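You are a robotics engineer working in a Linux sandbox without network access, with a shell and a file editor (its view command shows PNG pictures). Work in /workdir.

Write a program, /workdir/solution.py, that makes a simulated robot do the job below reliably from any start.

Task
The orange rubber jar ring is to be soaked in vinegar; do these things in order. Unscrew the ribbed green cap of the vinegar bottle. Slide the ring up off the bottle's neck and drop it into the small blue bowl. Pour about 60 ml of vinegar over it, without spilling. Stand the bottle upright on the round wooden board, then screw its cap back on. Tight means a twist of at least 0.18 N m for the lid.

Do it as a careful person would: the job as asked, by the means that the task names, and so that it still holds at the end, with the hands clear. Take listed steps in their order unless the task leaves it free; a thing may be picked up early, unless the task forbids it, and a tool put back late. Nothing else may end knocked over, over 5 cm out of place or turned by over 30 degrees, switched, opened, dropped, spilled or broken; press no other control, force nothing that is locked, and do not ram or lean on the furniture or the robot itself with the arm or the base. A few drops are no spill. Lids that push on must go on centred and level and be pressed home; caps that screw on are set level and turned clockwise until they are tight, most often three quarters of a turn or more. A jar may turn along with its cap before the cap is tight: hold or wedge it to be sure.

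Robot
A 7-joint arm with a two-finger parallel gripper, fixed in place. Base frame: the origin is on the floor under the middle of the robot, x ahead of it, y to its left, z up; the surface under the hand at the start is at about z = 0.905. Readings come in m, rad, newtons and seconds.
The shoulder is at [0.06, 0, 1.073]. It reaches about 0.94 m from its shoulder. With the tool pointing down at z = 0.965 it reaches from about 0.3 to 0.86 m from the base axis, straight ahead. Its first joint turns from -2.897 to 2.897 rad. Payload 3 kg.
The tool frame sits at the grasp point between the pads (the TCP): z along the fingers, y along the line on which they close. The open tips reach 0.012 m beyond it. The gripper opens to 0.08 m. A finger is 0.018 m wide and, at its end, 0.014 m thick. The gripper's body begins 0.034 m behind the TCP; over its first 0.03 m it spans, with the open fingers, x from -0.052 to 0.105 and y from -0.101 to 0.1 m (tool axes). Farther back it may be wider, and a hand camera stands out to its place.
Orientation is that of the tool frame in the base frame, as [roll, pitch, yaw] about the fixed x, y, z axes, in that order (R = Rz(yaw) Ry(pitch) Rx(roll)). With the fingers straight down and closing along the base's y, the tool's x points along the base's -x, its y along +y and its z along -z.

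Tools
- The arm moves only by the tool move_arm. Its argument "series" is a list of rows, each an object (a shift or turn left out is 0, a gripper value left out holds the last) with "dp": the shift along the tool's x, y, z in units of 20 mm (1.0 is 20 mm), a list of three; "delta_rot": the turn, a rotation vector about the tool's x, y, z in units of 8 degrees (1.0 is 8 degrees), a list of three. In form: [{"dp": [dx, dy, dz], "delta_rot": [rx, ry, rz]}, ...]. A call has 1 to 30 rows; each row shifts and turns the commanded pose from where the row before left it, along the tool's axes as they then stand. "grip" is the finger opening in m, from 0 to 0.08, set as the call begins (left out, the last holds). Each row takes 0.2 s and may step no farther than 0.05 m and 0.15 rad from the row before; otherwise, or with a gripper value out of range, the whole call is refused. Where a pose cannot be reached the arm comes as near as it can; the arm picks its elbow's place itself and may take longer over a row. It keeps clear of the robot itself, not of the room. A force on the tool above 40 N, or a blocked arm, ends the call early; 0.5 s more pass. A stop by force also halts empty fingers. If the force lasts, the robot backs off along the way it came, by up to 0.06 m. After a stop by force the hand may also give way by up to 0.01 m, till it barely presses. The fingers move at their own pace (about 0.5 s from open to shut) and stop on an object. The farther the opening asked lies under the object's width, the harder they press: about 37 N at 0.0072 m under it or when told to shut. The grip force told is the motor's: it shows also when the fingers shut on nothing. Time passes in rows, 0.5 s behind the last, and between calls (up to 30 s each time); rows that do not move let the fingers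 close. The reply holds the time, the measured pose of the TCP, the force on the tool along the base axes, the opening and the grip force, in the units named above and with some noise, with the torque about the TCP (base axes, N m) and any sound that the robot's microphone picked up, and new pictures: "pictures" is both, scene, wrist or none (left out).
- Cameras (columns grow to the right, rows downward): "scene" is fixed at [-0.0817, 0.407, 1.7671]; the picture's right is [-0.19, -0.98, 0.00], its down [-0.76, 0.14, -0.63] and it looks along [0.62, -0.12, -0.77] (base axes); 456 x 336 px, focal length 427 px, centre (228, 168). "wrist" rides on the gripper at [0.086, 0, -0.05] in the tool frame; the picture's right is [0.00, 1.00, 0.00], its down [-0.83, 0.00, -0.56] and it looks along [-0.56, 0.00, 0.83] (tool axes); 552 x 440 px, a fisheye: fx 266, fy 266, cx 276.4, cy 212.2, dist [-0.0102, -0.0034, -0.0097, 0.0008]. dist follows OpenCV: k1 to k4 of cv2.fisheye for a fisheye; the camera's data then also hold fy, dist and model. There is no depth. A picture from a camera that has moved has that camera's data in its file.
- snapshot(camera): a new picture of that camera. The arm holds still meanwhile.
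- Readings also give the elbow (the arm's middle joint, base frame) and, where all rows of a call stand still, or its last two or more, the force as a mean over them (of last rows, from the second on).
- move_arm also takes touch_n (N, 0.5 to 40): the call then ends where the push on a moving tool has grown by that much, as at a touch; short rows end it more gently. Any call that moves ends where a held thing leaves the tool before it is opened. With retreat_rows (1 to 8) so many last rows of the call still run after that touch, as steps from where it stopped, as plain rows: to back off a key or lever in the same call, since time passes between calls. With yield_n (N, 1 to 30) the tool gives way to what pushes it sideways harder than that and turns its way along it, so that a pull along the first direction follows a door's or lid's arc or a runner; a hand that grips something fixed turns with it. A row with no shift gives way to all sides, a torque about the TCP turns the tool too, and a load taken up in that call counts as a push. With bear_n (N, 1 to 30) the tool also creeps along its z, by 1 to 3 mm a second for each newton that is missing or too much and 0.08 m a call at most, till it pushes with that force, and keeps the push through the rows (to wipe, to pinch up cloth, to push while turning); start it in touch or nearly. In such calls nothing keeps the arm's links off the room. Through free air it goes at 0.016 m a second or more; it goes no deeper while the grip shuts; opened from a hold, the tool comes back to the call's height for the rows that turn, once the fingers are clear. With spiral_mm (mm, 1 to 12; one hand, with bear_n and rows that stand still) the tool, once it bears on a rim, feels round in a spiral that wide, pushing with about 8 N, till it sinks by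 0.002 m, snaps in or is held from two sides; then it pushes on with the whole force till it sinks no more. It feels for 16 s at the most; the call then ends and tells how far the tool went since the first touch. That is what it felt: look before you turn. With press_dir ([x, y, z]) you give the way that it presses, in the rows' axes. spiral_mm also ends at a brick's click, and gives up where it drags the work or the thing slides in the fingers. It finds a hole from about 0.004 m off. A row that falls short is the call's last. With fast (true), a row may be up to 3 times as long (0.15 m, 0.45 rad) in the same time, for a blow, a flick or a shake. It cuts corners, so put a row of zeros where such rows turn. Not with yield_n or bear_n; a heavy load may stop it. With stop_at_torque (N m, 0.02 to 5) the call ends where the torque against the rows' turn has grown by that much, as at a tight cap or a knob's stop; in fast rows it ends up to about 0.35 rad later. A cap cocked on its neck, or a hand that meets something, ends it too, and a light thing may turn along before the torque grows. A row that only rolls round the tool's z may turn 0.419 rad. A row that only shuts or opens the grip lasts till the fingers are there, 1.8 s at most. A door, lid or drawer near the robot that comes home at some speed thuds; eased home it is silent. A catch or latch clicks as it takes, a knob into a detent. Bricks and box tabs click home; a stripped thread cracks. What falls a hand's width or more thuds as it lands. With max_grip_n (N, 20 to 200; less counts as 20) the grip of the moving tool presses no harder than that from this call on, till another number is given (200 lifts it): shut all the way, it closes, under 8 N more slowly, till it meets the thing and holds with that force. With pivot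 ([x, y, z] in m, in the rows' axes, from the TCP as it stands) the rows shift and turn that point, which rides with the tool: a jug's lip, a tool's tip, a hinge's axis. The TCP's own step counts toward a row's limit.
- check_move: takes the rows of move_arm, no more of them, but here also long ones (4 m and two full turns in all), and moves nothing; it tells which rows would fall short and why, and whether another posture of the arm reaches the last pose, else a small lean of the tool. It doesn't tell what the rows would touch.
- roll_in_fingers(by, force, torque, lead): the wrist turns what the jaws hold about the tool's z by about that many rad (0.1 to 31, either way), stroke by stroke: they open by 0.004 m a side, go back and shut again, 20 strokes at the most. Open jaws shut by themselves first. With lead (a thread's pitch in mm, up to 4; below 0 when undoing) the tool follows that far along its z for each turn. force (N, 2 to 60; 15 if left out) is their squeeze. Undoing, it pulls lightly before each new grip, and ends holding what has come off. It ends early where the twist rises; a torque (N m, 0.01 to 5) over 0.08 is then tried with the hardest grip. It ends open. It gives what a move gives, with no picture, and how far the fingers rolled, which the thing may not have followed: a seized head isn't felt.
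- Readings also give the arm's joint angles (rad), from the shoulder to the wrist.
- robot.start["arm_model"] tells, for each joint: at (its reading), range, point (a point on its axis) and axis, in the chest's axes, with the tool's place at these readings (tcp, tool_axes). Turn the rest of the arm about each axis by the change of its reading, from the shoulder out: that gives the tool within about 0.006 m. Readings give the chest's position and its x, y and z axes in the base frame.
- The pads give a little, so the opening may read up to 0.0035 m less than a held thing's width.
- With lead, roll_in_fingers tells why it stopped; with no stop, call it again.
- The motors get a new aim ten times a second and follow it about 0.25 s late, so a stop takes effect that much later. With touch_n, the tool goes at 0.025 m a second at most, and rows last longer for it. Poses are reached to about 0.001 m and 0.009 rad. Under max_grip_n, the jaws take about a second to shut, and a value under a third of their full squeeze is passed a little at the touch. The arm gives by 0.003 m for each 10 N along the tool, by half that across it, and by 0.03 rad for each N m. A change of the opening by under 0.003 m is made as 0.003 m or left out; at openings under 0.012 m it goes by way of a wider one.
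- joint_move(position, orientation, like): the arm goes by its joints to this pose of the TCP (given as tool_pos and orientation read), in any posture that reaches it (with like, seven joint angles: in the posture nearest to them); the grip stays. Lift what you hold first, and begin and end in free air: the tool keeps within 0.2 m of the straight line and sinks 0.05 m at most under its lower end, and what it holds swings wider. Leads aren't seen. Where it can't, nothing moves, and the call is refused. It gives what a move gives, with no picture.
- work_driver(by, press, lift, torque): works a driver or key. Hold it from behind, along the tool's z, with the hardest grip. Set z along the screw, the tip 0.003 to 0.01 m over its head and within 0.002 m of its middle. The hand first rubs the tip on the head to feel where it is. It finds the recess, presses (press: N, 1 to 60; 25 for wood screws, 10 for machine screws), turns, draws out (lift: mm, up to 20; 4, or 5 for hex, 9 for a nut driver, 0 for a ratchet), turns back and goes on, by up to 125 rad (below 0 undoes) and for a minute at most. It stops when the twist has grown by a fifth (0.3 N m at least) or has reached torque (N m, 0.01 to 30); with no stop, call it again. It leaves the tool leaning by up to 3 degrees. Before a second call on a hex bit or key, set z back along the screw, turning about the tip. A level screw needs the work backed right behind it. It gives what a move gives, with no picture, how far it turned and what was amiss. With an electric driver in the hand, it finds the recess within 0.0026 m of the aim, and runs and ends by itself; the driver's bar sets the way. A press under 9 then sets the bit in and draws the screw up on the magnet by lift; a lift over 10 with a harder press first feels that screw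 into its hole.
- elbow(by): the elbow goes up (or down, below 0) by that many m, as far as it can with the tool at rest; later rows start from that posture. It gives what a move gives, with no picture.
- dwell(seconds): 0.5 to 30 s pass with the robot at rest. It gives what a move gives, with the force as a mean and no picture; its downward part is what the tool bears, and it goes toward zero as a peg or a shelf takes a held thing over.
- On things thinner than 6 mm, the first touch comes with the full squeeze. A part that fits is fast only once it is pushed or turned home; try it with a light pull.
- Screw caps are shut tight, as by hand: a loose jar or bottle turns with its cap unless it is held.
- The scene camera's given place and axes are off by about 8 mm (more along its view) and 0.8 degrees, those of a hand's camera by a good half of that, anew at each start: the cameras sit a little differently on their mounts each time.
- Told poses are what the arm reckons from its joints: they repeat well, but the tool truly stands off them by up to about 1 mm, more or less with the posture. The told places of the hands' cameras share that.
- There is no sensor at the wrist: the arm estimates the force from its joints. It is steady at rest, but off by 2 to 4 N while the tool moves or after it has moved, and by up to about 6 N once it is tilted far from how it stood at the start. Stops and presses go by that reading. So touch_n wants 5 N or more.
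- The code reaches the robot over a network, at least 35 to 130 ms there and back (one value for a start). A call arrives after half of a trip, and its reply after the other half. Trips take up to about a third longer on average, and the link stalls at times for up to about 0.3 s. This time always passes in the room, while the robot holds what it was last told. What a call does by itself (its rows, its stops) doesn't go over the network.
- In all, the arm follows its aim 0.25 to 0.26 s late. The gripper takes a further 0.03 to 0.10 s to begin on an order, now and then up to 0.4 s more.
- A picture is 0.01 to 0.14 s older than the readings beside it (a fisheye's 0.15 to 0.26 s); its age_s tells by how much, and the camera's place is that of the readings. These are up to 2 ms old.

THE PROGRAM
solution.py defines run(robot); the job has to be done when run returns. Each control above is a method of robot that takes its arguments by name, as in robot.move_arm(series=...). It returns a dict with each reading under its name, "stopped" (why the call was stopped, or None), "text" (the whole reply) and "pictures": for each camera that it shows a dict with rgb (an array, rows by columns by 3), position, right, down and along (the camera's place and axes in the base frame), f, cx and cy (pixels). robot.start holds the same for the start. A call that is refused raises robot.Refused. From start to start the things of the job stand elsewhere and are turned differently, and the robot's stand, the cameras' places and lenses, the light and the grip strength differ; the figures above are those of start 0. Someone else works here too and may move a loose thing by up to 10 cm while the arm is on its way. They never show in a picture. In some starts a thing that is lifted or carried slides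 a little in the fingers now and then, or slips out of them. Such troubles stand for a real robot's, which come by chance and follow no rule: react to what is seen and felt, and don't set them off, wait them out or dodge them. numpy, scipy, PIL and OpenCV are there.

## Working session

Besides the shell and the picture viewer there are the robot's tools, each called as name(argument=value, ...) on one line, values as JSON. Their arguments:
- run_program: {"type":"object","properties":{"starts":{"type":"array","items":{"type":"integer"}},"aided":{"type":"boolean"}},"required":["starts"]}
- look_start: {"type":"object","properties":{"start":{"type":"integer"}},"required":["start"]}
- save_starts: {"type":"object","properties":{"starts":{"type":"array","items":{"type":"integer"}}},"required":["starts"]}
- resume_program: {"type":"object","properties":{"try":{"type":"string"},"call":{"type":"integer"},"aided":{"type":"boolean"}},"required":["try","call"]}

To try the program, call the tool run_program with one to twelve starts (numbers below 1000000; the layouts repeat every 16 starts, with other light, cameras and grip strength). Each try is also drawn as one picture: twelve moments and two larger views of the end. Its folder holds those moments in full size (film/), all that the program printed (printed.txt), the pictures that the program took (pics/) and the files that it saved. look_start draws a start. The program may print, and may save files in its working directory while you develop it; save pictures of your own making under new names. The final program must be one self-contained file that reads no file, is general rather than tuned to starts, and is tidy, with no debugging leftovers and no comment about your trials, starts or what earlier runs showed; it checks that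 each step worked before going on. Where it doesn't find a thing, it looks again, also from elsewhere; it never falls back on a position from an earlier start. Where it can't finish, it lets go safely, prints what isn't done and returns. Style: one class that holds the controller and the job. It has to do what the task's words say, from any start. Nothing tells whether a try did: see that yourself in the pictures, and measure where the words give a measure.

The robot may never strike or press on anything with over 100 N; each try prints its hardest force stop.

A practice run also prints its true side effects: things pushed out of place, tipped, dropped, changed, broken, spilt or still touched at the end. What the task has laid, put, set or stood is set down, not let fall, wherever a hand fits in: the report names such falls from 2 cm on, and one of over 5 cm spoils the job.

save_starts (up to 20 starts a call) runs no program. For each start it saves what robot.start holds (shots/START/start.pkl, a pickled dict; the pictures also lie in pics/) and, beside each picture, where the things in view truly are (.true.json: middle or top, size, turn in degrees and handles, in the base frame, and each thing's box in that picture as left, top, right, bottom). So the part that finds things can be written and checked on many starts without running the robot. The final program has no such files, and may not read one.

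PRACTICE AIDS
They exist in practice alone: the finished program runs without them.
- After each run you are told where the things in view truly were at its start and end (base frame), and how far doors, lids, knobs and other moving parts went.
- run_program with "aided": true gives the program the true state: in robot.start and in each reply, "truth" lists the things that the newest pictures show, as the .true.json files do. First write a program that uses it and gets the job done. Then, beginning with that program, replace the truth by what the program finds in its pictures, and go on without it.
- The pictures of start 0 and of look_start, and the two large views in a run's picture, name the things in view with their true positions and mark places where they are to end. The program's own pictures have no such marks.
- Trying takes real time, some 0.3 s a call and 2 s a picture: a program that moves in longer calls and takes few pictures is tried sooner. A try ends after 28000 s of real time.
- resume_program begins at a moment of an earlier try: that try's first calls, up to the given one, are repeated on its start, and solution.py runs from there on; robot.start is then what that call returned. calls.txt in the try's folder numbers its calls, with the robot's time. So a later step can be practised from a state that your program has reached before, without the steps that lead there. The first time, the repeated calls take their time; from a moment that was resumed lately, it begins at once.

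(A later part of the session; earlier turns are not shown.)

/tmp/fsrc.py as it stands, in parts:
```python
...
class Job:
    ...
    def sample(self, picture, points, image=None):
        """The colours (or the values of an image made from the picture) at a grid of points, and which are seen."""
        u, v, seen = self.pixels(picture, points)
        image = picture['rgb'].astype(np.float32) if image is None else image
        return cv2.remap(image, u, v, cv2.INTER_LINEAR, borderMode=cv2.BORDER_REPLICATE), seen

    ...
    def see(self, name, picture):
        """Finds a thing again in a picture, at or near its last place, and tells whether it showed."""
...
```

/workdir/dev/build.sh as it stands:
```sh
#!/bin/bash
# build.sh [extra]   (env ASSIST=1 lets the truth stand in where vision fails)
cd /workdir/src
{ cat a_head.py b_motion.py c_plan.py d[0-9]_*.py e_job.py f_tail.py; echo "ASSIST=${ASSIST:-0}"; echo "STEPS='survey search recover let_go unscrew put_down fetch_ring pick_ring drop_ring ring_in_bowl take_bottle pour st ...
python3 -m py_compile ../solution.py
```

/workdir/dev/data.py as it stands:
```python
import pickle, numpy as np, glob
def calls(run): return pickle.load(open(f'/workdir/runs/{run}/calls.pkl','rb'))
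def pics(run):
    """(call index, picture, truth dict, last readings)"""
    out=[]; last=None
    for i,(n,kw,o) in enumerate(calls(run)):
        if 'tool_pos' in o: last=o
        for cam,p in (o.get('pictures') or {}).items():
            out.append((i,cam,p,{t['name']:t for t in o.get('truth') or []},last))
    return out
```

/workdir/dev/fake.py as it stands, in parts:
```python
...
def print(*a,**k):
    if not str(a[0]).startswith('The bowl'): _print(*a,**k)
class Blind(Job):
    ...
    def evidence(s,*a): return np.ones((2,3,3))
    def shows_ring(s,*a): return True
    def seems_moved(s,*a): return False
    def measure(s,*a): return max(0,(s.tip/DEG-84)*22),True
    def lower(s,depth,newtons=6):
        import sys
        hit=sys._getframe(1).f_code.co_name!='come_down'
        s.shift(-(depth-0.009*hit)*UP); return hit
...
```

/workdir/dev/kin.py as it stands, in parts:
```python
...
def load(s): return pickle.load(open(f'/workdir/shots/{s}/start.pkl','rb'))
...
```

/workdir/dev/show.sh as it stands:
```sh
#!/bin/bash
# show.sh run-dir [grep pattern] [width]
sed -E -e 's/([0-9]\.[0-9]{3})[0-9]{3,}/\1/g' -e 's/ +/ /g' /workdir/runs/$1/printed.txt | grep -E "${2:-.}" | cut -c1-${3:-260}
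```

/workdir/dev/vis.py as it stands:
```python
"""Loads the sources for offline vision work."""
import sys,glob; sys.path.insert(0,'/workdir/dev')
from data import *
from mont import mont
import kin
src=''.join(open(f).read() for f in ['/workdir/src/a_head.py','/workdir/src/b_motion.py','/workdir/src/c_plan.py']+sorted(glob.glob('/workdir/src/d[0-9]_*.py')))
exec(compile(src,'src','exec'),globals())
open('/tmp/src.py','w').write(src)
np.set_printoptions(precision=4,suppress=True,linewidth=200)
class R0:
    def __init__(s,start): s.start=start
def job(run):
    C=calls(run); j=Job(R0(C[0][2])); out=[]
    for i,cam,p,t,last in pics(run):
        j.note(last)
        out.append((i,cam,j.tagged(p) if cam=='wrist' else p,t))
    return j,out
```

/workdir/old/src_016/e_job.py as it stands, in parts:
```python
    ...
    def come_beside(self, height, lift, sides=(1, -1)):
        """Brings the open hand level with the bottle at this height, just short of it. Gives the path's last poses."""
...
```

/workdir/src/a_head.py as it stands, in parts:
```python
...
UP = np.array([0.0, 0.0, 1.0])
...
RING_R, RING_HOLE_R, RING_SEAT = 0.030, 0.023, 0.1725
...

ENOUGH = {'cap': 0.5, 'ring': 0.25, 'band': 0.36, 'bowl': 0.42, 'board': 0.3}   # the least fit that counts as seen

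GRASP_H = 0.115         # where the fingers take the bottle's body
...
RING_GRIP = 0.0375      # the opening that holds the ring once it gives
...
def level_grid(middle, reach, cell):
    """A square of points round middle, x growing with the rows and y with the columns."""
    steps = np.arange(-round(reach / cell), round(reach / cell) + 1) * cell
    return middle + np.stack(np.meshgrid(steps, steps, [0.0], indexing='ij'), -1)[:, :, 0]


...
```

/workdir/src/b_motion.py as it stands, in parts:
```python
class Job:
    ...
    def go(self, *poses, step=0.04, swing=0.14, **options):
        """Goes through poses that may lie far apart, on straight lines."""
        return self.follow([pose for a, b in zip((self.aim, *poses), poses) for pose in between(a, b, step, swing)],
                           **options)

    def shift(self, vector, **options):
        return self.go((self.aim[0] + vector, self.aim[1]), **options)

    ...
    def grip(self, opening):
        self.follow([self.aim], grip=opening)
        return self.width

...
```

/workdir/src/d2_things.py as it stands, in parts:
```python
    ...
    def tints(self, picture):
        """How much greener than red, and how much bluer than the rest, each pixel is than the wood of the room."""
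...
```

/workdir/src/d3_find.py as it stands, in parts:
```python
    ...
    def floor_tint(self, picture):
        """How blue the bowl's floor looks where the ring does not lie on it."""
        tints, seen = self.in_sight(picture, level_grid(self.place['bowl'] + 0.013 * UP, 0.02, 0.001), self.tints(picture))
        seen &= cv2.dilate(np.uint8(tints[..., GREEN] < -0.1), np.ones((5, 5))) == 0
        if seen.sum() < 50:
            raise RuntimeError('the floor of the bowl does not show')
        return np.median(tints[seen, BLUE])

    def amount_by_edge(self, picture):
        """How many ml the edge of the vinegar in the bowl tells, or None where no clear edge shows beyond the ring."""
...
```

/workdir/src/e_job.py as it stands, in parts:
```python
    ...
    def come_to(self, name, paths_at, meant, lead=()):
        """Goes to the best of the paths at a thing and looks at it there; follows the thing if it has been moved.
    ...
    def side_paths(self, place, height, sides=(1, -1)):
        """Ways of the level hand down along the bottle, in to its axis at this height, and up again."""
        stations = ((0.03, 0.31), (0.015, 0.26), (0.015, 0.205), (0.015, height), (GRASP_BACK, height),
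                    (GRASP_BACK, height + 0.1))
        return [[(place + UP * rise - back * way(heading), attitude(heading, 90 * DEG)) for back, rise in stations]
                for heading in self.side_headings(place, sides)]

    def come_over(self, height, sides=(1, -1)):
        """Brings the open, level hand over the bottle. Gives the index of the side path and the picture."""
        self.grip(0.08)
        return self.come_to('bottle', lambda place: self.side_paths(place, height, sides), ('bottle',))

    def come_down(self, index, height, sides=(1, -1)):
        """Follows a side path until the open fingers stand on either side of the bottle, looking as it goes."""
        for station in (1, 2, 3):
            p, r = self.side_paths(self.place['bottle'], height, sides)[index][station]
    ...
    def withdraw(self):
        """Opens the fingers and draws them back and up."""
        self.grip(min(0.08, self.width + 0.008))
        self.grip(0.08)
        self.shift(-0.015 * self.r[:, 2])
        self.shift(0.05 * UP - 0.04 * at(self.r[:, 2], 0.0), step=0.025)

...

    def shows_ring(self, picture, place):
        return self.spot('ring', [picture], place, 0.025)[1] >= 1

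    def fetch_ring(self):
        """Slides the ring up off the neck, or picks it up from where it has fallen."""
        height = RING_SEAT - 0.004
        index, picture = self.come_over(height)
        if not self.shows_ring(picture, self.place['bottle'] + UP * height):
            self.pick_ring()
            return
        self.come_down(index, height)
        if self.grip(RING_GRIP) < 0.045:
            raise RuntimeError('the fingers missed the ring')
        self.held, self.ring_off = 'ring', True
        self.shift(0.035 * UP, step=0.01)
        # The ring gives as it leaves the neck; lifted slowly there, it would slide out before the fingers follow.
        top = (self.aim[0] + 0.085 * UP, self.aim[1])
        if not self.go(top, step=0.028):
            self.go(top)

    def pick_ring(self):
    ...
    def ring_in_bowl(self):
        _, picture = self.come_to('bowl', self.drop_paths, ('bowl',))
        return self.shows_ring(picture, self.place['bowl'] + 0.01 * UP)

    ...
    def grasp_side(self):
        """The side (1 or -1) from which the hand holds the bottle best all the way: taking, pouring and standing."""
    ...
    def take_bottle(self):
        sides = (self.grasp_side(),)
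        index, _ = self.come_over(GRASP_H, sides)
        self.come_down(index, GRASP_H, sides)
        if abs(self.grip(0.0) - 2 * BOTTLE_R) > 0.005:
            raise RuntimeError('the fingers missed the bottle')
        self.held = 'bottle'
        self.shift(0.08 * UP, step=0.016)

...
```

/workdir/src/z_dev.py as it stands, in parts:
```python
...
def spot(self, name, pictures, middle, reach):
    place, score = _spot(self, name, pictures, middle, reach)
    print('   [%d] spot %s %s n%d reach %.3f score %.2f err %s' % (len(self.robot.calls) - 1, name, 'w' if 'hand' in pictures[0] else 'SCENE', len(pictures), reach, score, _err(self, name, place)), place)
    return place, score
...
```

```bash
cd /workdir/dev; cat > t_ring.py <<'E'
from vis import *
import pickle
for run in('016_start34','016_start38','016_start39','016_start46'):
    j,P=job(run); N=pickle.load(open(f'/workdir/runs/{run}/notes.pkl','rb')); byc={i:(p,t) for i,cam,p,t in P if cam=='wrist'}
    j.dry_tint=None
    for n in N:
        j.mount,j.table,j.wood,j.place=n['mount'],n['table'],n['wood'],dict(n['place']); p,t=byc[n['call']]
        if n['by'][1]=='drop_ring': print(run,n['by'],'bowl %.2f'%j.spot('ring',[p],j.place['bowl']+0.01*UP,0.025)[1],t.get('rubber jar seal',{}).get('tilt'))
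        if n['by'][1]=='come_beside': print(run,n['by'],'neck %.2f'%j.spot('ring',[p],j.place['bottle']+0.1685*UP,0.025)[1],t.get('rubber jar seal',{}).get('centre'))
        if n['by'][1]=='pour' and n['by'][0] in('come_to','check_still'):
            j.see('bowl',p); print('   tint %.2f'%j.floor_tint(p),j.amount_by_edge(p),'ring %.2f'%j.spot('ring',[p],j.place['bowl']+0.01*UP,0.025)[1])
E
python3 t_ring.py
```

```text
016_start34 ['come_to', 'come_beside', 'slide_ring_off'] neck 1.92 [0.493, 0.316, 1.078]
016_start34 ['check_still', 'come_beside', 'slide_ring_off'] neck 1.54 [0.493, 0.316, 1.078]
016_start34 ['come_to', 'drop_ring', 'outer'] bowl 0.35 45
016_start34 ['check_still', 'drop_ring', 'outer'] bowl 3.16 10
016_start34 ['come_to', 'come_beside', 'take_bottle'] neck 0.58 [0.35, 0.427, 0.919]
016_start34 ['check_still', 'come_beside', 'take_bottle'] neck 0.98 [0.35, 0.427, 0.919]
   tint 0.05 None ring 2.55
   tint -0.26 None ring 2.90
   tint -0.40 66.2201436887156 ring 3.14
   tint -0.47 87.78552733833057 ring 3.13
016_start38 ['come_to', 'come_beside', 'slide_ring_off'] neck 2.27 [0.49, 0.606, 1.078]
016_start38 ['check_still', 'come_beside', 'slide_ring_off'] neck 2.49 [0.49, 0.606, 1.078]
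016_start38 ['come_to', 'drop_ring', 'outer'] bowl 0.32 45
016_start38 ['check_still', 'drop_ring', 'outer'] bowl 3.16 10
016_start38 ['come_to', 'come_beside', 'take_bottle'] neck 0.51 [0.466, 0.413, 0.918]
016_start38 ['check_still', 'come_beside', 'take_bottle'] neck 0.43 [0.466, 0.413, 0.918]
   tint 0.13 None ring 1.64
   tint 0.13 None ring 1.65
   tint 0.13 None ring 1.65
   tint 0.13 None ring 1.64
016_start39 ['come_to', 'come_beside', 'slide_ring_off'] neck 1.97 [0.623, 0.068, 1.078]
016_start39 ['check_still', 'come_beside', 'slide_ring_off'] neck 1.59 [0.623, 0.068, 1.078]
016_start39 ['come_to', 'drop_ring', 'outer'] bowl 0.14 22
016_start39 ['check_still', 'drop_ring', 'outer'] bowl 0.14 22
016_start39 ['come_to', 'come_beside', 'take_bottle'] neck 1.18 [0.625, 0.065, 1.082]
016_start39 ['check_still', 'come_beside', 'take_bottle'] neck 0.70 [0.625, 0.065, 1.082]
   tint 0.09 None ring 0.41
   tint 0.09 None ring 0.42
   tint 0.09 None ring 0.43
   tint 0.09 None ring 0.43
016_start46 ['come_to', 'come_beside', 'slide_ring_off'] neck 2.18 [0.514, 0.367, 1.078]
016_start46 ['check_still', 'come_beside', 'slide_ring_off'] neck 2.28 [0.514, 0.367, 1.078]
016_start46 ['come_to', 'drop_ring', 'outer'] bowl 0.47 45
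016_start46 ['check_still', 'drop_ring', 'outer'] bowl 3.16 10
016_start46 ['come_to', 'come_beside', 'take_bottle'] neck 0.55 [0.495, 0.642, 0.918]
016_start46 ['check_still', 'come_beside', 'take_bottle'] neck 0.69 [0.495, 0.642, 0.918]
   tint 0.07 None ring 1.63
   tint 0.07 None ring 1.66
   tint 0.07 None ring 1.66
   tint -0.03 None ring 1.77
   tint -0.29 41.745897727241534 ring 2.55
```

```bash
cd /workdir/dev; cat > t_ring2.py <<'E'
from vis import *
import pickle
def red(j,p,c):
    t,seen=j.sample(p,level_grid(c,0.035,0.001),j.tints(p)); return [int((seen&(t[...,0]<x)).sum()) for x in(-0.25,-0.35,-0.5)]
for run in('016_start34','016_start38','016_start39','016_start46'):
    j,P=job(run); N=pickle.load(open(f'/workdir/runs/{run}/notes.pkl','rb')); byc={i:(p,t) for i,cam,p,t in P if cam=='wrist'}
    for n in N:
        j.mount,j.table,j.wood,j.place=n['mount'],n['table'],n['wood'],dict(n['place']); p,t=byc[n['call']]
        if n['by'][1]=='drop_ring': print(run,n['by'],'bowl',red(j,p,j.place['bowl']+0.013*UP),t.get('rubber jar seal',{}).get('tilt'))
        if n['by'][1]=='come_beside': print(run,n['by'],'neck',red(j,p,j.place['bottle']+0.1725*UP),t.get('rubber jar seal',{}).get('centre'))
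E
python3 t_ring2.py
```

```text
016_start34 ['come_to', 'come_beside', 'slide_ring_off'] neck [1370, 770, 315] [0.493, 0.316, 1.078]
016_start34 ['check_still', 'come_beside', 'slide_ring_off'] neck [1395, 823, 286] [0.493, 0.316, 1.078]
016_start34 ['come_to', 'drop_ring', 'outer'] bowl [615, 579, 527] 45
016_start34 ['check_still', 'drop_ring', 'outer'] bowl [1500, 1360, 1145] 10
016_start34 ['come_to', 'come_beside', 'take_bottle'] neck [108, 33, 0] [0.35, 0.427, 0.919]
016_start34 ['check_still', 'come_beside', 'take_bottle'] neck [312, 96, 50] [0.35, 0.427, 0.919]
016_start38 ['come_to', 'come_beside', 'slide_ring_off'] neck [1663, 1297, 892] [0.49, 0.606, 1.078]
016_start38 ['check_still', 'come_beside', 'slide_ring_off'] neck [1763, 1432, 1010] [0.49, 0.606, 1.078]
016_start38 ['come_to', 'drop_ring', 'outer'] bowl [448, 425, 380] 45
016_start38 ['check_still', 'drop_ring', 'outer'] bowl [1473, 1314, 1089] 10
016_start38 ['come_to', 'come_beside', 'take_bottle'] neck [1182, 753, 145] [0.466, 0.413, 0.918]
016_start38 ['check_still', 'come_beside', 'take_bottle'] neck [647, 338, 37] [0.466, 0.413, 0.918]
016_start39 ['come_to', 'come_beside', 'slide_ring_off'] neck [1864, 1170, 253] [0.623, 0.068, 1.078]
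016_start39 ['check_still', 'come_beside', 'slide_ring_off'] neck [2025, 1073, 300] [0.623, 0.068, 1.078]
016_start39 ['come_to', 'drop_ring', 'outer'] bowl [0, 0, 0] 22
016_start39 ['check_still', 'drop_ring', 'outer'] bowl [0, 0, 0] 22
016_start39 ['come_to', 'come_beside', 'take_bottle'] neck [1529, 654, 140] [0.625, 0.065, 1.082]
016_start39 ['check_still', 'come_beside', 'take_bottle'] neck [1561, 746, 202] [0.625, 0.065, 1.082]
016_start46 ['come_to', 'come_beside', 'slide_ring_off'] neck [1322, 948, 655] [0.514, 0.367, 1.078]
016_start46 ['check_still', 'come_beside', 'slide_ring_off'] neck [1331, 901, 651] [0.514, 0.367, 1.078]
016_start46 ['come_to', 'drop_ring', 'outer'] bowl [843, 793, 700] 45
016_start46 ['check_still', 'drop_ring', 'outer'] bowl [1387, 1258, 1040] 10
016_start46 ['come_to', 'come_beside', 'take_bottle'] neck [462, 101, 6] [0.495, 0.642, 0.918]
016_start46 ['check_still', 'come_beside', 'take_bottle'] neck [157, 20, 0] [0.495, 0.642, 0.918]
```

```bash
cd /workdir; python3 - <<'E'
def sub(path, old, new, count=1):
    s=open(path).read(); assert old in s,(path,old); open(path,'w').write(s.replace(old,new,count))
sub('src/a_head.py',"'ring': 0.25,","'ring': 0.35,")
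J='src/e_job.py'
sub(J,'''    def shows_ring(self, picture, place):
        return self.spot('ring', [picture], place, 0.025)[1] >= 1

''','')
sub(J,'''        height = RING_SEAT - 0.004
        index, picture = self.come_over(height)
        if not self.shows_ring(picture, self.place['bottle'] + UP * height):
            self.pick_ring()
            return
        self.come_down(index, height)
        if self.grip(RING_GRIP) < 0.045:
            raise RuntimeError('the fingers missed the ring')
''','''        self.come_beside(RING_SEAT - 0.004)
        if self.grip(RING_GRIP) < 0.045:
            self.withdraw()
            self.shift(0.08 * UP)
            self.pick_ring()
            return
''')
sub(J,"return self.shows_ring(picture, self.place['bowl'] + 0.01 * UP)","return self.spot('ring', [picture], self.place['bowl'] + 0.01 * UP, 0.025)[1] >= 1")
sub(J,'''    def come_over(self, height, sides=(1, -1)):
        """Brings the open, level hand over the bottle. Gives the index of the side path and the picture."""
        self.grip(0.08)
        return self.come_to('bottle', lambda place: self.side_paths(place, height, sides), ('bottle',))

    def come_down(self, index, height, sides=(1, -1)):
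        """Follows a side path until the open fingers stand on either side of the bottle, looking as it goes."""
''','''    def come_beside(self, height, sides=(1, -1)):
        """Brings the open fingers to either side of the bottle at this height, looking as they go."""
        self.grip(0.08)
        index, _ = self.come_to('bottle', lambda place: self.side_paths(place, height, sides), ('bottle',))
''')
sub(J,'''        sides = (self.grasp_side(),)
        index, _ = self.come_over(GRASP_H, sides)
        self.come_down(index, GRASP_H, sides)
''','''        self.come_beside(GRASP_H, (self.grasp_side(),))
''')
sub('dev/fake.py',"    def shows_ring(s,*a): return True\n","    def spot(s,*a): return None,2\n")
sub('dev/fake.py',"'come_down'","'come_beside'")
E
python3 dev/fake.py 3; dev/build.sh
```

```text
3 ok 488 cpu 4.3 [38.  0. 80.] [38.  0. 80.] tall 0.076
```

run_program(starts=[48,50,51,54,55,58], aided=true)

```text
start 48: the program ran to its end; ended at 503 s after 310 calls; force stops 0; side effects: none; picture: runs/026_start48/film.png
truly, at the start (base frame, m): condiment bottle middle [0.482, 0.576, 1.021], turned -107.0 degrees; rubber jar seal middle [0.482, 0.576, 1.077], turned -107.0 degrees; small bowl middle [0.363, 0.515, 0.938], turned -133.0 degrees; round cheese board middle [0.537, 0.178, 0.912], turned 72.0 degrees; lid middle [0.482, 0.576, 1.132], turned -107.0 degrees
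truly, at the end (base frame, m): condiment bottle middle [0.483, 0.576, 1.021], turned -90.0 degrees; rubber jar seal middle [0.483, 0.576, 1.078], turned -90.0 degrees; small bowl middle [0.363, 0.515, 0.938], turned -133.0 degrees; round cheese board middle [0.537, 0.178, 0.912], turned 72.0 degrees

Trouble: the bottle does not stay where it was seen.
[304] 497.5s >> let_go [ 0.97 -0.12  0.22  1.7   0.02  1.56  1.55] | p [0.2473 0.485  1.2668] F [0.2, 1.1, 0.4] w 0.0794 0.1 con[0.483, 0.576, 1.021] y-90 t0 rub[0.483, 0.576, 1.078] y-90 t0
[304] 497.5s >> recover [ 0.97 -0.12  0.22  1.7   0.02  1.56  1.55] | p [0.2473 0.485  1.2668] F [0.2, 1.1, 0.4] w 0.0794 0.1 con[0.483, 0.576, 1.021] y-90 t0 rub[0.483, 0.576, 1.078] y-90 t0
Not done: slide the ring off the neck and drop it into the bowl; pour 60 ml of vinegar over the ring; stand the bottle on the board; screw the cap back on.
cpu 21

start 50: the program ran to its end; ended at 476 s after 320 calls; force stops 1, the hardest at 40 N; side effects: none; picture: runs/026_start50/film.png
truly, at the start (base frame, m): condiment bottle middle [0.493, 0.317, 1.021], turned 171.0 degrees; rubber jar seal middle [0.493, 0.317, 1.077], turned 171.0 degrees; small bowl middle [0.357, 0.422, 0.938], turned 109.0 degrees; round cheese board middle [0.721, 0.356, 0.912], turned 54.0 degrees; lid middle [0.493, 0.317, 1.132], turned 171.0 degrees
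truly, at the end (base frame, m): condiment bottle middle [0.72, 0.357, 1.035], turned 26.0 degrees; small bowl middle [0.357, 0.422, 0.938], turned 109.0 degrees; round cheese board middle [0.721, 0.357, 0.912], turned 53.0 degrees; lid middle [0.72, 0.357, 1.146], turned -46.0 degrees
.212 [-0.1064 -0.2289] | p [0.7204 0.3564 1.1535] F [-1.9, -2.2, 33.2] w 0.0307 36.7 con[0.72, 0.357, 1.035] y60 t0 lid[0.72, 0.357, 1.146] y-12 t0
[313] 470.2s twist 300.0 rise -3.8 0.292 [-0.4064 -0.2289] | p [0.7201 0.3564 1.1534] F [0.1, -2.8, 33.3] w 0.0307 36.7 con[0.72, 0.357, 1.035] y27 t0 lid[0.72, 0.357, 1.146] y-45 t0
[318] 475.4s tight True -1.1 -3.8 | p [0.7043 0.3627 1.2173] F [-0.1, -1.2, 1.5] w 0.0801 0.0 con[0.72, 0.357, 1.035] y26 t0 lid[0.72, 0.357, 1.146] y-46 t0
   [319] spot bottle w n1 reach 0.015 score 1.48 err [ 4.3 -1.5] [0.7243 0.3555 0.9188]
The job is done.
cpu 14

start 51: the program ran to its end; ended at 175 s after 129 calls; force stops 0; side effects: none; picture: runs/026_start51/film.png
truly, at the start (base frame, m): condiment bottle middle [0.547, 0.622, 1.021], turned 172.0 degrees; rubber jar seal middle [0.547, 0.622, 1.077], turned 172.0 degrees; small bowl middle [0.397, 0.52, 0.938], turned -109.0 degrees; round cheese board middle [0.751, 0.421, 0.912], turned 7.0 degrees; lid middle [0.547, 0.622, 1.132], turned 172.0 degrees
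truly, at the end (base frame, m): condiment bottle middle [0.545, 0.622, 1.021], turned -170.0 degrees; rubber jar seal middle [0.545, 0.622, 1.078], turned -170.0 degrees; small bowl middle [0.397, 0.52, 0.938], turned -109.0 degrees; round cheese board middle [0.751, 0.421, 0.912], turned 7.0 degrees; lid middle [0.501, 0.348, 0.914], turned -80.0 degrees
 _run(spy)
    ~~~~^^^^^
  File "solution.py", line 1226, in run
    Job(robot).work()
    ~~~~~~~~~~~~~~~^^
  File "solution.py", line 1219, in work
    if not self.attempt(step, 6):
           ~~~~~~~~~~~~^^^^^^^^^
  File "solution.py", line 1204, in attempt
    step()
    ~~~~^^
  File "solution.py", line 966, in uncap
    if not self.see('cap', self.look()):
           ~~~~~~~~^^^^^^^^^^^^^^^^^^^^
  File "solution.py", line 623, in see
    place, score = self.spot(name, [picture], self.place[name], reach)
                                              ~~~~~~~~~~^^^^^^
KeyError: 'cap'
cpu 9

start 54: the program ran to its end; ended at 450 s after 303 calls; force stops 0; side effects: none; picture: runs/026_start54/film.png
truly, at the start (base frame, m): condiment bottle middle [0.491, 0.613, 1.021], turned 8.0 degrees; rubber jar seal middle [0.491, 0.613, 1.077], turned 8.0 degrees; small bowl middle [0.473, 0.408, 0.938], turned 11.0 degrees; round cheese board middle [0.77, 0.36, 0.912], turned -23.0 degrees
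truly, at the end (base frame, m): condiment bottle middle [0.49, 0.614, 1.021], turned 20.0 degrees; rubber jar seal middle [0.491, 0.617, 1.124], turned 15.0 degrees; small bowl middle [0.473, 0.408, 0.938], turned 11.0 degrees; round cheese board middle [0.77, 0.36, 0.912], turned -23.0 degrees
6s >> let_go [ 1.24 -0.12  0.2   1.7   0.02  1.55  1.55] | p [0.1188 0.5167 1.2665] F [-0.2, -1.3, -0.8] w 0.08 0.1 con[0.49, 0.614, 1.021] y20 t0 lid[0.284, 0.601, 0.914] y168 t0 rub[0.491, 0.617, 1.124] y15 t59
[297] 444.6s >> recover [ 1.24 -0.12  0.2   1.7   0.02  1.55  1.55] | p [0.1188 0.5167 1.2665] F [-0.2, -1.3, -0.8] w 0.08 0.1 con[0.49, 0.614, 1.021] y20 t0 lid[0.284, 0.601, 0.914] y168 t0 rub[0.491, 0.617, 1.124] y15 t59
Not done: slide the ring off the neck and drop it into the bowl; pour 60 ml of vinegar over the ring; stand the bottle on the board; screw the cap back on.
cpu 18

start 55: the program ran to its end; ended at 432 s after 295 calls; force stops 0; side effects: none; picture: runs/026_start55/film.png
truly, at the start (base frame, m): condiment bottle middle [0.622, 0.069, 1.021], turned 131.0 degrees; rubber jar seal middle [0.622, 0.069, 1.077], turned 131.0 degrees; small bowl middle [0.699, 0.221, 0.938], turned 53.0 degrees; round cheese board middle [0.733, -0.294, 0.912], turned -7.0 degrees; lilac bunch middle [0.476, -0.552, 1.231], turned 135.0 degrees; lid middle [0.622, 0.069, 1.132], turned 131.0 degrees
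truly, at the end (base frame, m): condiment bottle middle [0.729, -0.292, 1.035], turned -66.0 degrees; small bowl middle [0.699, 0.221, 0.938], turned 53.0 degrees; round cheese board middle [0.733, -0.294, 0.912], turned -8.0 degrees; lid middle [0.729, -0.292, 1.146], turned 30.0 degrees; lilac bunch middle [0.476, -0.552, 1.231], turned 135.0 degrees
31, -0.292, 1.146] y63 t0
   sight bottle [0.7 1. ]
   sight bottle [-1.7  1.4]
   sight bottle [-1.9 -0.7]
   aimed bottle [-0.1 -0.3]
[289] 426.4s twist 325.0 rise -2.4 0.168 [-0.1928 -0.7001] | p [ 0.7297 -0.292   1.1548] F [0.8, -0.2, 29.8] w 0.0305 43.6 con[0.729, -0.292, 1.035] y-66 t0 lid[0.73, -0.292, 1.146] y30 t0
[294] 431.4s tight True -0.8 -2.4 | p [ 0.7121 -0.2935  1.2194] F [3.0, 0.0, 2.3] w 0.0798 0.2 con[0.729, -0.292, 1.035] y-66 t0 lid[0.729, -0.292, 1.146] y30 t0
   [295] spot bottle w n1 reach 0.015 score 1.55 err [2.2 1.7] [ 0.7312 -0.2903  0.9199]
The job is done.
cpu 13

start 58: the program ran to its end; ended at 240 s after 188 calls; force stops 0; side effects: none; picture: runs/026_start58/film.png
truly, at the start (base frame, m): condiment bottle middle [0.584, 0.641, 1.021], turned -169.0 degrees; rubber jar seal middle [0.584, 0.641, 1.077], turned -169.0 degrees; small bowl middle [0.303, 0.512, 0.938], turned -8.0 degrees; round cheese board middle [0.679, 0.341, 0.912], turned 56.0 degrees
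truly, at the end (base frame, m): condiment bottle middle [0.587, 0.634, 1.021], turned -142.0 degrees; rubber jar seal middle [0.302, 0.511, 0.913], turned -169.0 degrees; small bowl middle [0.303, 0.512, 0.938], turned -8.0 degrees; round cheese board middle [0.679, 0.341, 0.912], turned 56.0 degrees
 "solution.py", line 1112, in take_bottle
    self.come_beside(GRASP_H, (self.grasp_side(),))
                               ~~~~~~~~~~~~~~~^^
  File "solution.py", line 1106, in grasp_side
    ranked = self.rate(paths, meant)
  File "solution.py", line 343, in rate
    gap = self.clearance(q, meant)
  File "solution.py", line 306, in clearance
    for name, place, radius, top in self.obstacles():
                                    ~~~~~~~~~~~~~~^^
  File "solution.py", line 283, in obstacles
    for radius, height in shapes[name]]
                          ~~~~~~^^^^^^
KeyError: None
cpu 10
```

```bash
cd /workdir; for s in 48; do dev/show.sh 026_start$s . 210 | grep -v '^$' | head -120; done
```

```text
[0] 0.0s >> survey [ 0.66 -0.23 0.04 1.65 0.01 1.72 0.7 ] | p [0.4125 0.3018 1.3318] F [0.0, 0.0, 0.0] w 0.0801 0.1 con[0.482, 0.576, 1.021] y-107 t0 lid[0.482, 0.576, 1.132] y-107 t0 rub[0.482, 0.576, 1.077] y
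 [0] spot bottle SCENE n1 reach 0.600 score 1.61 err [-9.6 20.4] [0.4724 0.5964 0.905 ]
 [0] spot bowl SCENE n1 reach 0.600 score 1.81 err [-13.9 22.3] [0.3491 0.5373 0.905 ]
 [0] spot board SCENE n1 reach 0.600 score 1.48 err [-23. 32.3] [0.514 0.2103 0.905 ]
 [18] spot bottle w n9 reach 0.550 score 1.62 err [-1.5 -2.5] [0.4805 0.5735 0.9069]
 [18] spot bowl w n9 reach 0.550 score 2.05 err [-0. -2.1] [0.363 0.5129 0.9069]
 [18] spot board w n9 reach 0.550 score 2.32 err [-1.6 2.9] [0.5354 0.1809 0.9069]
[18] 28.5s >> unscrew [ 0.64 -0.02 0.02 1.63 0.49 1.73 -1.92] | p [0.3989 0.394 1.2652] F [1.9, 1.5, 0.1] w 0.0801 0.1 con[0.482, 0.576, 1.021] y-107 t0 lid[0.482, 0.576, 1.132] y-107 t0 rub[0.482, 0.576, 1.077
[18] 28.5s >> take_cap [ 0.64 -0.02 0.02 1.63 0.49 1.73 -1.92] bottle | p [0.3989 0.394 1.2652] F [1.9, 1.5, 0.1] w 0.0801 0.1 con[0.482, 0.576, 1.021] y-107 t0 lid[0.482, 0.576, 1.132] y-107 t0 rub[0.482, 0.57
 lean [ 0. 0. 200.]
 [21] spot bottle w n1 reach 0.015 score 1.59 err [-0. -1.2] [0.482 0.5748 0.9069]
 [23] spot bottle w n1 reach 0.015 score 1.57 err [-0.5 -0.9] [0.4815 0.5751 0.9069]
 [25] spot bottle w n1 reach 0.015 score 1.63 err [ 0.9 -0.5] [0.4829 0.5755 0.9069]
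 sight bottle [ 0.3 -0.9]
 sight bottle [-0.6 -1.2]
 sight bottle [-0.5 -0.4]
 aimed bottle [-0.2 -0.7]
[36] 58.0s twist 33.333 rise -0.2 0.21 [ 0.9402 -0.2515] | p [0.4827 0.575 1.1385] F [2.8, -0.5, 30.8] w 0.0306 27.3 con[0.483, 0.575, 1.021] y-92 t0 lid[0.483, 0.575, 1.133] y-74 t0 rub[0.483, 0.575, 1.078] y-
[37] 59.9s twist 66.667 rise 0.1 0.045 [ 1.1402 -0.3515] | p [0.4829 0.5749 1.1388] F [1.4, 1.1, 32.2] w 0.0306 27.8 con[0.483, 0.575, 1.021] y-92 t0 lid[0.483, 0.575, 1.133] y-41 t0 rub[0.483, 0.575, 1.078] y-
[38] 61.8s twist 100.0 rise 0.7 0.159 [ 0.9402 -0.3515] | p [0.4827 0.5749 1.1394] F [2.8, 1.1, 33.0] w 0.0306 26.6 con[0.483, 0.575, 1.022] y-92 t0 lid[0.483, 0.575, 1.133] y-7 t0 rub[0.483, 0.575, 1.078] y-92
[39] 63.5s twist 133.333 rise 1.1 0.093 [ 0.0402 -0.4515] | p [0.4818 0.5748 1.1398] F [5.1, -0.2, 33.9] w 0.0306 26.9 con[0.483, 0.575, 1.022] y-92 t0 lid[0.482, 0.575, 1.134] y26 t1 rub[0.482, 0.575, 1.078] y
[46] 69.7s twist 33.333 rise 0.5 -0.147 [-0.1598 0.2485] | p [0.4816 0.5755 1.1404] F [2.8, 0.2, 12.3] w 0.0306 27.5 con[0.482, 0.576, 1.022] y-91 t1 lid[0.481, 0.576, 1.134] y60 t1 rub[0.482, 0.576, 1.078] y-9
[47] 71.4s twist 66.667 rise 0.8 0.002 [-0.6598 0.9485] | p [0.4811 0.5762 1.1407] F [2.5, 1.2, 12.8] w 0.0306 26.9 con[0.482, 0.576, 1.022] y-91 t1 lid[0.481, 0.576, 1.135] y93 t1 rub[0.481, 0.576, 1.078] y-91
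 sight bottle [-4.8 -2.9]
 sight bottle [-2.2 4.9]
 sight bottle [5.4 0.1]
 aimed bottle [-0.4 -0.4]
[62] 89.8s twist 100.0 rise 1.2 0.068 [-0.1805 -0.3537] | p [0.4824 0.5752 1.1426] F [2.7, 0.8, 11.1] w 0.0308 27.1 con[0.483, 0.576, 1.022] y-91 t0 lid[0.483, 0.575, 1.135] y126 t0 rub[0.483, 0.576, 1.078] y-9
[63] 91.5s twist 133.333 rise 1.6 0.038 [ 0.3195 -0.4537] | p [0.4829 0.5751 1.143 ] F [-0.8, 0.0, 11.8] w 0.0308 26.2 con[0.483, 0.576, 1.021] y-91 t0 lid[0.483, 0.576, 1.135] y159 t0 rub[0.483, 0.576, 1.078] 
[64] 93.3s twist 166.667 rise 1.9 0.001 [ 0.7195 -0.4537] | p [0.4833 0.5751 1.1433] F [0.9, -1.4, 10.9] w 0.0308 27.6 con[0.483, 0.576, 1.022] y-91 t0 lid[0.483, 0.576, 1.136] y-168 t0 rub[0.483, 0.576, 1.078]
[65] 95.0s twist 200.0 rise 1.9 0.082 [0.6195 0.5463] | p [0.4832 0.5761 1.1433] F [2.4, -0.2, 12.1] w 0.0308 27.2 con[0.483, 0.576, 1.022] y-91 t0 lid[0.483, 0.576, 1.136] y-134 t1 rub[0.483, 0.576, 1.078] y-9
[66] 96.8s twist 233.333 rise 2.0 -0.044 [0.1195 0.4463] | p [0.4827 0.576 1.1434] F [3.4, 1.1, 12.5] w 0.0308 27.1 con[0.483, 0.576, 1.022] y-90 t0 lid[0.482, 0.576, 1.136] y-101 t1 rub[0.482, 0.576, 1.078] y-
[67] 98.6s twist 266.667 rise 2.2 0.104 [-0.5805 0.0463] | p [0.482 0.5756 1.1436] F [2.6, 3.5, 12.1] w 0.0308 26.7 con[0.482, 0.576, 1.022] y-90 t0 lid[0.482, 0.575, 1.136] y-67 t1 rub[0.482, 0.575, 1.078] y-9
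[71] 102.5s lift test 0.759 0.09 | p [0.4872 0.5615 1.1744] F [0.0, 3.1, 1.4] w 0.0308 26.8 con[0.483, 0.576, 1.021] y-90 t0 lid[0.487, 0.561, 1.166] y-67 t1 rub[0.483, 0.576, 1.078] y-90 t0
[72] 103.7s >> put_down [ 0.68 0.39 0.32 1.22 -0.12 1.55 -2.49] | p [0.4627 0.5295 1.2044] F [1.2, 2.4, 1.3] w 0.0308 26.7 con[0.483, 0.576, 1.021] y-90 t0 lid[0.462, 0.529, 1.197] y-67 t1 rub[0.483, 0.576, 1.0
[76] 109.8s put down [0.0005 0.0002 0.0005] | p [0.5455 0.4082 0.9219] F [1.3, 1.2, 1.8] w 0.0308 27.7 con[0.483, 0.576, 1.021] y-90 t0 lid[0.545, 0.408, 0.914] y-101 t1 rub[0.483, 0.576, 1.078] y-90 t0
 [82] spot cap w n1 reach 0.015 score 1.60 err [-3.1 0. ] [0.5419 0.407 0.9069]
[82] 115.3s >> fetch_ring [ 0.66 0.34 0.04 1.83 -0.02 0.97 -2.17] | p [0.5446 0.408 0.9883] F [-0.4, 0.2, 1.7] w 0.0794 0.1 con[0.483, 0.576, 1.021] y-90 t0 lid[0.545, 0.407, 0.914] y-101 t0 rub[0.483, 0.576, 1
 [86] spot bottle w n1 reach 0.015 score 1.01 err [-2. -0.4] [0.481 0.5756 0.9069]
 [89] spot bottle w n1 reach 0.015 score 1.00 err [-2.5 -0.4] [0.4805 0.5756 0.9069]
 [89] spot bottle w n1 reach 0.130 score 1.00 err [-2.5 -0.4] [0.4805 0.5756 0.9069]
[89] 125.8s !!RAISED fetch_ring RuntimeError('the bottle is no longer where it was') | p [0.4661 0.5743 1.1667] F [2.1, -1.4, 3.5] w 0.0794 0.1 con[0.483, 0.576, 1.021] y-90 t0 lid[0.545, 0.407, 0.914] y-101 t0
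Trouble: the bottle is no longer where it was.
[89] 125.8s >> recover [ 1.05 0.27 0.14 1.88 -1.86 1.22 -0.95] | p [0.4661 0.5743 1.1667] F [2.1, -1.4, 3.5] w 0.0794 0.1 con[0.483, 0.576, 1.021] y-90 t0 lid[0.545, 0.407, 0.914] y-101 t0 rub[0.483, 0.576, 1.0
[95] 131.2s >> fetch_ring [ 1.09 0.15 0.19 1.93 -1.77 1.28 -1.04] | p [0.4109 0.5708 1.2165] F [1.2, 1.3, -2.1] w 0.0794 0.1 con[0.483, 0.576, 1.021] y-90 t0 lid[0.545, 0.407, 0.914] y-101 t0 rub[0.483, 0.576, 
 [98] spot bottle w n1 reach 0.015 score 0.93 err [-2.6 -0.4] [0.4804 0.5756 0.9069]
 [98] spot bottle w n1 reach 0.130 score 0.93 err [-2.6 -0.4] [0.4804 0.5756 0.9069]
[98] 133.8s >> search [ 1.05 0.2 0.16 1.87 -1.81 1.21 -1.04] bottle | p [0.4503 0.5733 1.2168] F [-0.7, 0.4, -1.1] w 0.0794 0.0 con[0.483, 0.576, 1.021] y-90 t0 lid[0.545, 0.407, 0.914] y-101 t0 rub[0.483, 0.57
 [105] spot bottle w n1 reach 0.450 score 0.73 err [-46.8 95. ] [0.4362 0.671 0.9069]
 [105] spot bottle w n1 reach 0.450 score 0.74 err [-126. 34.4] [0.357 0.6104 0.9069]
 [105] spot bottle w n1 reach 0.450 score 0.74 err [-1.1 -0.4] [0.4819 0.5756 0.9069]
 [105] spot bottle SCENE n1 reach 0.450 score 1.14 err [-187.1 35.2] [0.2959 0.6112 0.9069]
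 [107] spot bottle w n1 reach 0.015 score 0.19 err [-188.9 45.1] [0.2941 0.6211 0.9069]
 [107] spot bottle w n1 reach 0.130 score 0.81 err [-63.9 161. ] [0.4191 0.737 0.9069]
[107] 149.9s >> search [0.77 0.13 0.1 1.95 1.65 1.4 1.05] bottle | p [0.315 0.588 1.2166] F [-0.4, 2.6, 1.3] w 0.0794 0.0 con[0.483, 0.576, 1.021] y-90 t0 lid[0.545, 0.407, 0.914] y-101 t0 rub[0.483, 0.576, 1.0
 [114] spot bottle w n1 reach 0.450 score 0.77 err [-115.5 87.2] [0.3675 0.6632 0.9069]
 [114] spot bottle w n1 reach 0.450 score 0.65 err [-177.7 60.1] [0.3053 0.6361 0.9069]
 [114] spot bottle w n1 reach 0.450 score 0.70 err [-161.1 -28.3] [0.3219 0.5477 0.9069]
 [114] spot bottle SCENE n1 reach 0.450 score 1.29 err [-187.1 35.2] [0.2959 0.6112 0.9069]
 [116] spot bottle w n1 reach 0.015 score 0.22 err [-174.6 22.4] [0.3084 0.5984 0.9069]
 [116] spot bottle w n1 reach 0.130 score 0.82 err [-63.7 161.3] [0.4193 0.7373 0.9069]
[116] 167.1s >> search [0.77 0.13 0.1 1.95 1.65 1.4 1.06] bottle | p [0.3146 0.5874 1.2174] F [-1.2, 2.0, 0.3] w 0.0794 0.0 con[0.483, 0.576, 1.021] y-90 t0 lid[0.545, 0.407, 0.914] y-101 t0 rub[0.483, 0.576, 1
 [123] spot bottle w n1 reach 0.450 score 0.76 err [-115.8 87.9] [0.3672 0.6639 0.9069]
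 [123] spot bottle w n1 reach 0.450 score 0.68 err [-177. 61.2] [0.306 0.6372 0.9069]
 [123] spot bottle w n1 reach 0.450 score 0.68 err [-161.1 -28.1] [0.3219 0.5479 0.9069]
 [123] spot bottle SCENE n1 reach 0.450 score 1.27 err [-187.1 35.2] [0.2959 0.6112 0.9069]
 [125] spot bottle w n1 reach 0.015 score 0.20 err [-174.7 22.6] [0.3083 0.5986 0.9069]
 [125] spot bottle w n1 reach 0.130 score 0.81 err [-63.7 161.3] [0.4193 0.7373 0.9069]
[125] 184.4s >> search [0.76 0.13 0.11 1.95 1.65 1.4 1.06] bottle | p [0.3149 0.5881 1.2167] F [-0.9, 1.5, -0.2] w 0.0794 0.1 con[0.483, 0.576, 1.021] y-90 t0 lid[0.545, 0.407, 0.914] y-101 t0 rub[0.483, 0.576,
 [132] spot bottle w n1 reach 0.450 score 0.74 err [-116.2 88.1] [0.3668 0.6641 0.9069]
 [132] spot bottle w n1 reach 0.450 score 0.68 err [-177.2 61.2] [0.3058 0.6372 0.9069]
 [132] spot bottle w n1 reach 0.450 score 0.68 err [-155.1 198.7] [0.3279 0.7747 0.9069]
 [132] spot bottle SCENE n1 reach 0.450 score 1.28 err [-187.1 35.2] [0.2959 0.6112 0.9069]
[132] 197.3s !!RAISED fetch_ring RuntimeError('the bottle does not stay where it was seen') | p [0.2472 0.4849 1.2666] F [1.5, -1.0, 0.6] w 0.0794 0.1 con[0.483, 0.576, 1.021] y-90 t0 rub[0.483, 0.576, 1.078] y
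Trouble: the bottle does not stay where it was seen.
[132] 197.3s >> recover [ 0.97 -0.11 0.22 1.69 0.02 1.56 1.56] | p [0.2472 0.4849 1.2666] F [1.5, -1.0, 0.6] w 0.0794 0.1 con[0.483, 0.576, 1.021] y-90 t0 rub[0.483, 0.576, 1.078] y-90 t0
[138] 202.8s >> fetch_ring [ 0.96 -0.05 0.23 1.45 0.01 1.74 1.56] | p [0.2474 0.4843 1.3324] F [-0.5, 0.9, 0.3] w 0.0794 0.2 con[0.483, 0.576, 1.021] y-90 t0 rub[0.483, 0.576, 1.078] y-90 t0
 [141] spot bottle w n1 reach 0.015 score 0.22 err [-172.1 39.9] [0.3109 0.6159 0.9069]
 [141] spot bottle w n1 reach 0.130 score 0.78 err [-63.7 161.6] [0.4193 0.7376 0.9069]
[141] 207.6s >> search [0.75 0.13 0.11 1.95 1.65 1.4 1.06] bottle | p [0.315 0.5881 1.2171] F [0.7, 2.6, 1.1] w 0.0794 0.0 con[0.483, 0.576, 1.021] y-90 t0 lid[0.545, 0.407, 0.914] y-101 t0 rub[0.483, 0.576, 1.
 [148] spot bottle w n1 reach 0.450 score 0.74 err [-116.3 86.9] [0.3667 0.6629 0.9069]
 [148] spot bottle w n1 reach 0.450 score 0.68 err [-177.2 61.1] [0.3058 0.6371 0.9069]
 [148] spot bottle w n1 reach 0.450 score 0.68 err [-190.3 173.2] [0.2927 0.7492 0.9069]
 [148] spot bottle SCENE n1 reach 0.450 score 1.27 err [-187.1 35.2] [0.2959 0.6112 0.9069]
 [150] spot bottle w n1 reach 0.015 score 0.25 err [-175.6 22.8] [0.3074 0.5988 0.9069]
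 [150] spot bottle w n1 reach 0.130 score 0.84 err [-64.2 161.2] [0.4188 0.7372 0.9069]
[150] 224.9s >> search [0.8 0.13 0.07 1.95 1.66 1.4 1.05] bottle | p [0.3145 0.5877 1.2172] F [0.0, 3.0, 0.8] w 0.0794 0.1 con[0.483, 0.576, 1.021] y-90 t0 lid[0.545, 0.407, 0.914] y-101 t0 rub[0.483, 0.576, 1.
 [157] spot bottle w n1 reach 0.450 score 0.74 err [-116.1 87.8] [0.3669 0.6638 0.9069]
 [157] spot bottle w n1 reach 0.450 score 0.67 err [-177.2 60.6] [0.3058 0.6366 0.9069]
 [157] spot bottle w n1 reach 0.450 score 0.70 err [-161.1 -28.2] [0.3219 0.5478 0.9069]
 [157] spot bottle SCENE n1 reach 0.450 score 1.27 err [-187.1 35.2] [0.2959 0.6112 0.9069]
 [159] spot bottle w n1 reach 0.015 score 0.24 err [-172.4 39.7] [0.3106 0.6157 0.9069]
 [159] spot bottle w n1 reach 0.130 score 0.83 err [-63.8 161.4] [0.4192 0.7374 0.9069]
[159] 242.1s >> search [0.79 0.13 0.07 1.94 1.65 1.4 1.06] bottle | p [0.3146 0.5875 1.2167] F [-0.5, 3.0, -0.1] w 0.0794 0.0 con[0.483, 0.576, 1.021] y-90 t0 lid[0.545, 0.407, 0.914] y-101 t0 rub[0.483, 0.576,
 [166] spot bottle w n1 reach 0.450 score 0.76 err [-116.3 87. ] [0.3667 0.663 0.9069]
 [166] spot bottle w n1 reach 0.450 score 0.67 err [-177.1 60.6] [0.3059 0.6366 0.9069]
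 [166] spot bottle w n1 reach 0.450 score 0.67 err [-190.7 173.2] [0.2923 0.7492 0.9069]
 [166] spot bottle SCENE n1 reach 0.450 score 1.27 err [-187.1 35.2] [0.2959 0.6112 0.9069]
 [168] spot bottle w n1 reach 0.015 score 0.20 err [-175.9 23.7] [0.3071 0.5997 0.9069]
 [168] spot bottle w n1 reach 0.130 score 0.81 err [-63.6 161.8] [0.4194 0.7378 0.9069]
[168] 259.3s >> search [0.77 0.14 0.1 1.94 1.65 1.41 1.05] bottle | p [0.3147 0.5879 1.2172] F [0.8, 1.4, 0.9] w 0.0794 0.0 con[0.483, 0.576, 1.021] y-90 t0 lid[0.545, 0.407, 0.914] y-101 t0 rub[0.483, 0.576, 1
 [175] spot bottle w n1 reach 0.450 score 0.73 err [-116. 88.1] [0.367 0.6641 0.9069]
 [175] spot bottle w n1 reach 0.450 score 0.66 err [-177.4 60.4] [0.3056 0.6364 0.9069]
 [175] spot bottle w n1 reach 0.450 score 0.66 err [-204.2 122.2] [0.2788 0.6982 0.9069]
 [175] spot bottle SCENE n1 reach 0.450 score 1.28 err [-187.1 35.2] [0.2959 0.6112 0.9069]
[175] 272.2s !!RAISED fetch_ring RuntimeError('the bottle does not stay where it was seen') | p [0.2471 0.485 1.267 ] F [0.2, -0.5, 0.9] w 0.0794 0.0 con[0.483, 0.576, 1.021] y-90 t0 rub[0.483, 0.576, 1.078] y-
Trouble: the bottle does not stay where it was seen.
[175] 272.2s >> recover [ 0.94 -0.12 0.25 1.7 0.03 1.56 1.55] | p [0.2471 0.485 1.267 ] F [0.2, -0.5, 0.9] w 0.0794 0.0 con[0.483, 0.576, 1.021] y-90 t0 rub[0.483, 0.576, 1.078] y-90 t0
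[181] 277.8s >> fetch_ring [ 0.93 -0.05 0.26 1.45 0.01 1.74 1.56] | p [0.247 0.4845 1.3321] F [1.3, -1.2, -0.3] w 0.0794 0.0 con[0.483, 0.576, 1.021] y-90 t0 rub[0.483, 0.576, 1.078] y-90 t0
 [184] spot bottle w n1 reach 0.015 score 0.21 err [-173.9 21.5] [0.3091 0.5975 0.9069]
 [184] spot bottle w n1 reach 0.130 score 0.81 err [-64. 161.4] [0.419 0.7374 0.9069]
[184] 282.5s >> search [0.73 0.13 0.14 1.95 1.65 1.4 1.05] bottle | p [0.3144 0.5879 1.2169] F [2.7, 2.3, 1.2] w 0.0794 0.1 con[0.483, 0.576, 1.021] y-90 t0 lid[0.545, 0.407, 0.914] y-101 t0 rub[0.483, 0.576, 1
 [191] spot bottle w n1 reach 0.450 score 0.71 err [-116. 87.9] [0.367 0.6639 0.9069]
 [191] spot bottle w n1 reach 0.450 score 0.66 err [-177.3 60.7] [0.3057 0.6367 0.9069]
 [191] spot bottle w n1 reach 0.450 score 0.69 err [-161.1 -28.1] [0.3219 0.5479 0.9069]
 [191] spot bottle SCENE n1 reach 0.450 score 1.27 err [-187.1 35.2] [0.2959 0.6112 0.9069]
 [193] spot bottle w n1 reach 0.015 score 0.24 err [-173. 39.8] [0.31 0.6158 0.9069]
 [193] spot bottle w n1 reach 0.130 score 0.80 err [-63.9 161. ] [0.4191 0.737 0.9069]
[193] 299.8s >> search [0.76 0.13 0.1 1.95 1.65 1.4 1.05] bottle | p [0.3146 0.5876 1.2171] F [-1.7, 2.0, 0.9] w 0.0794 0.0 con[0.483, 0.576, 1.021] y-90 t0 lid[0.545, 0.407, 0.914] y-101 t0 rub[0.483, 0.576, 1
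 [200] spot bottle w n1 reach 0.450 score 0.77 err [-115.8 87.2] [0.3672 0.6632 0.9069]
```

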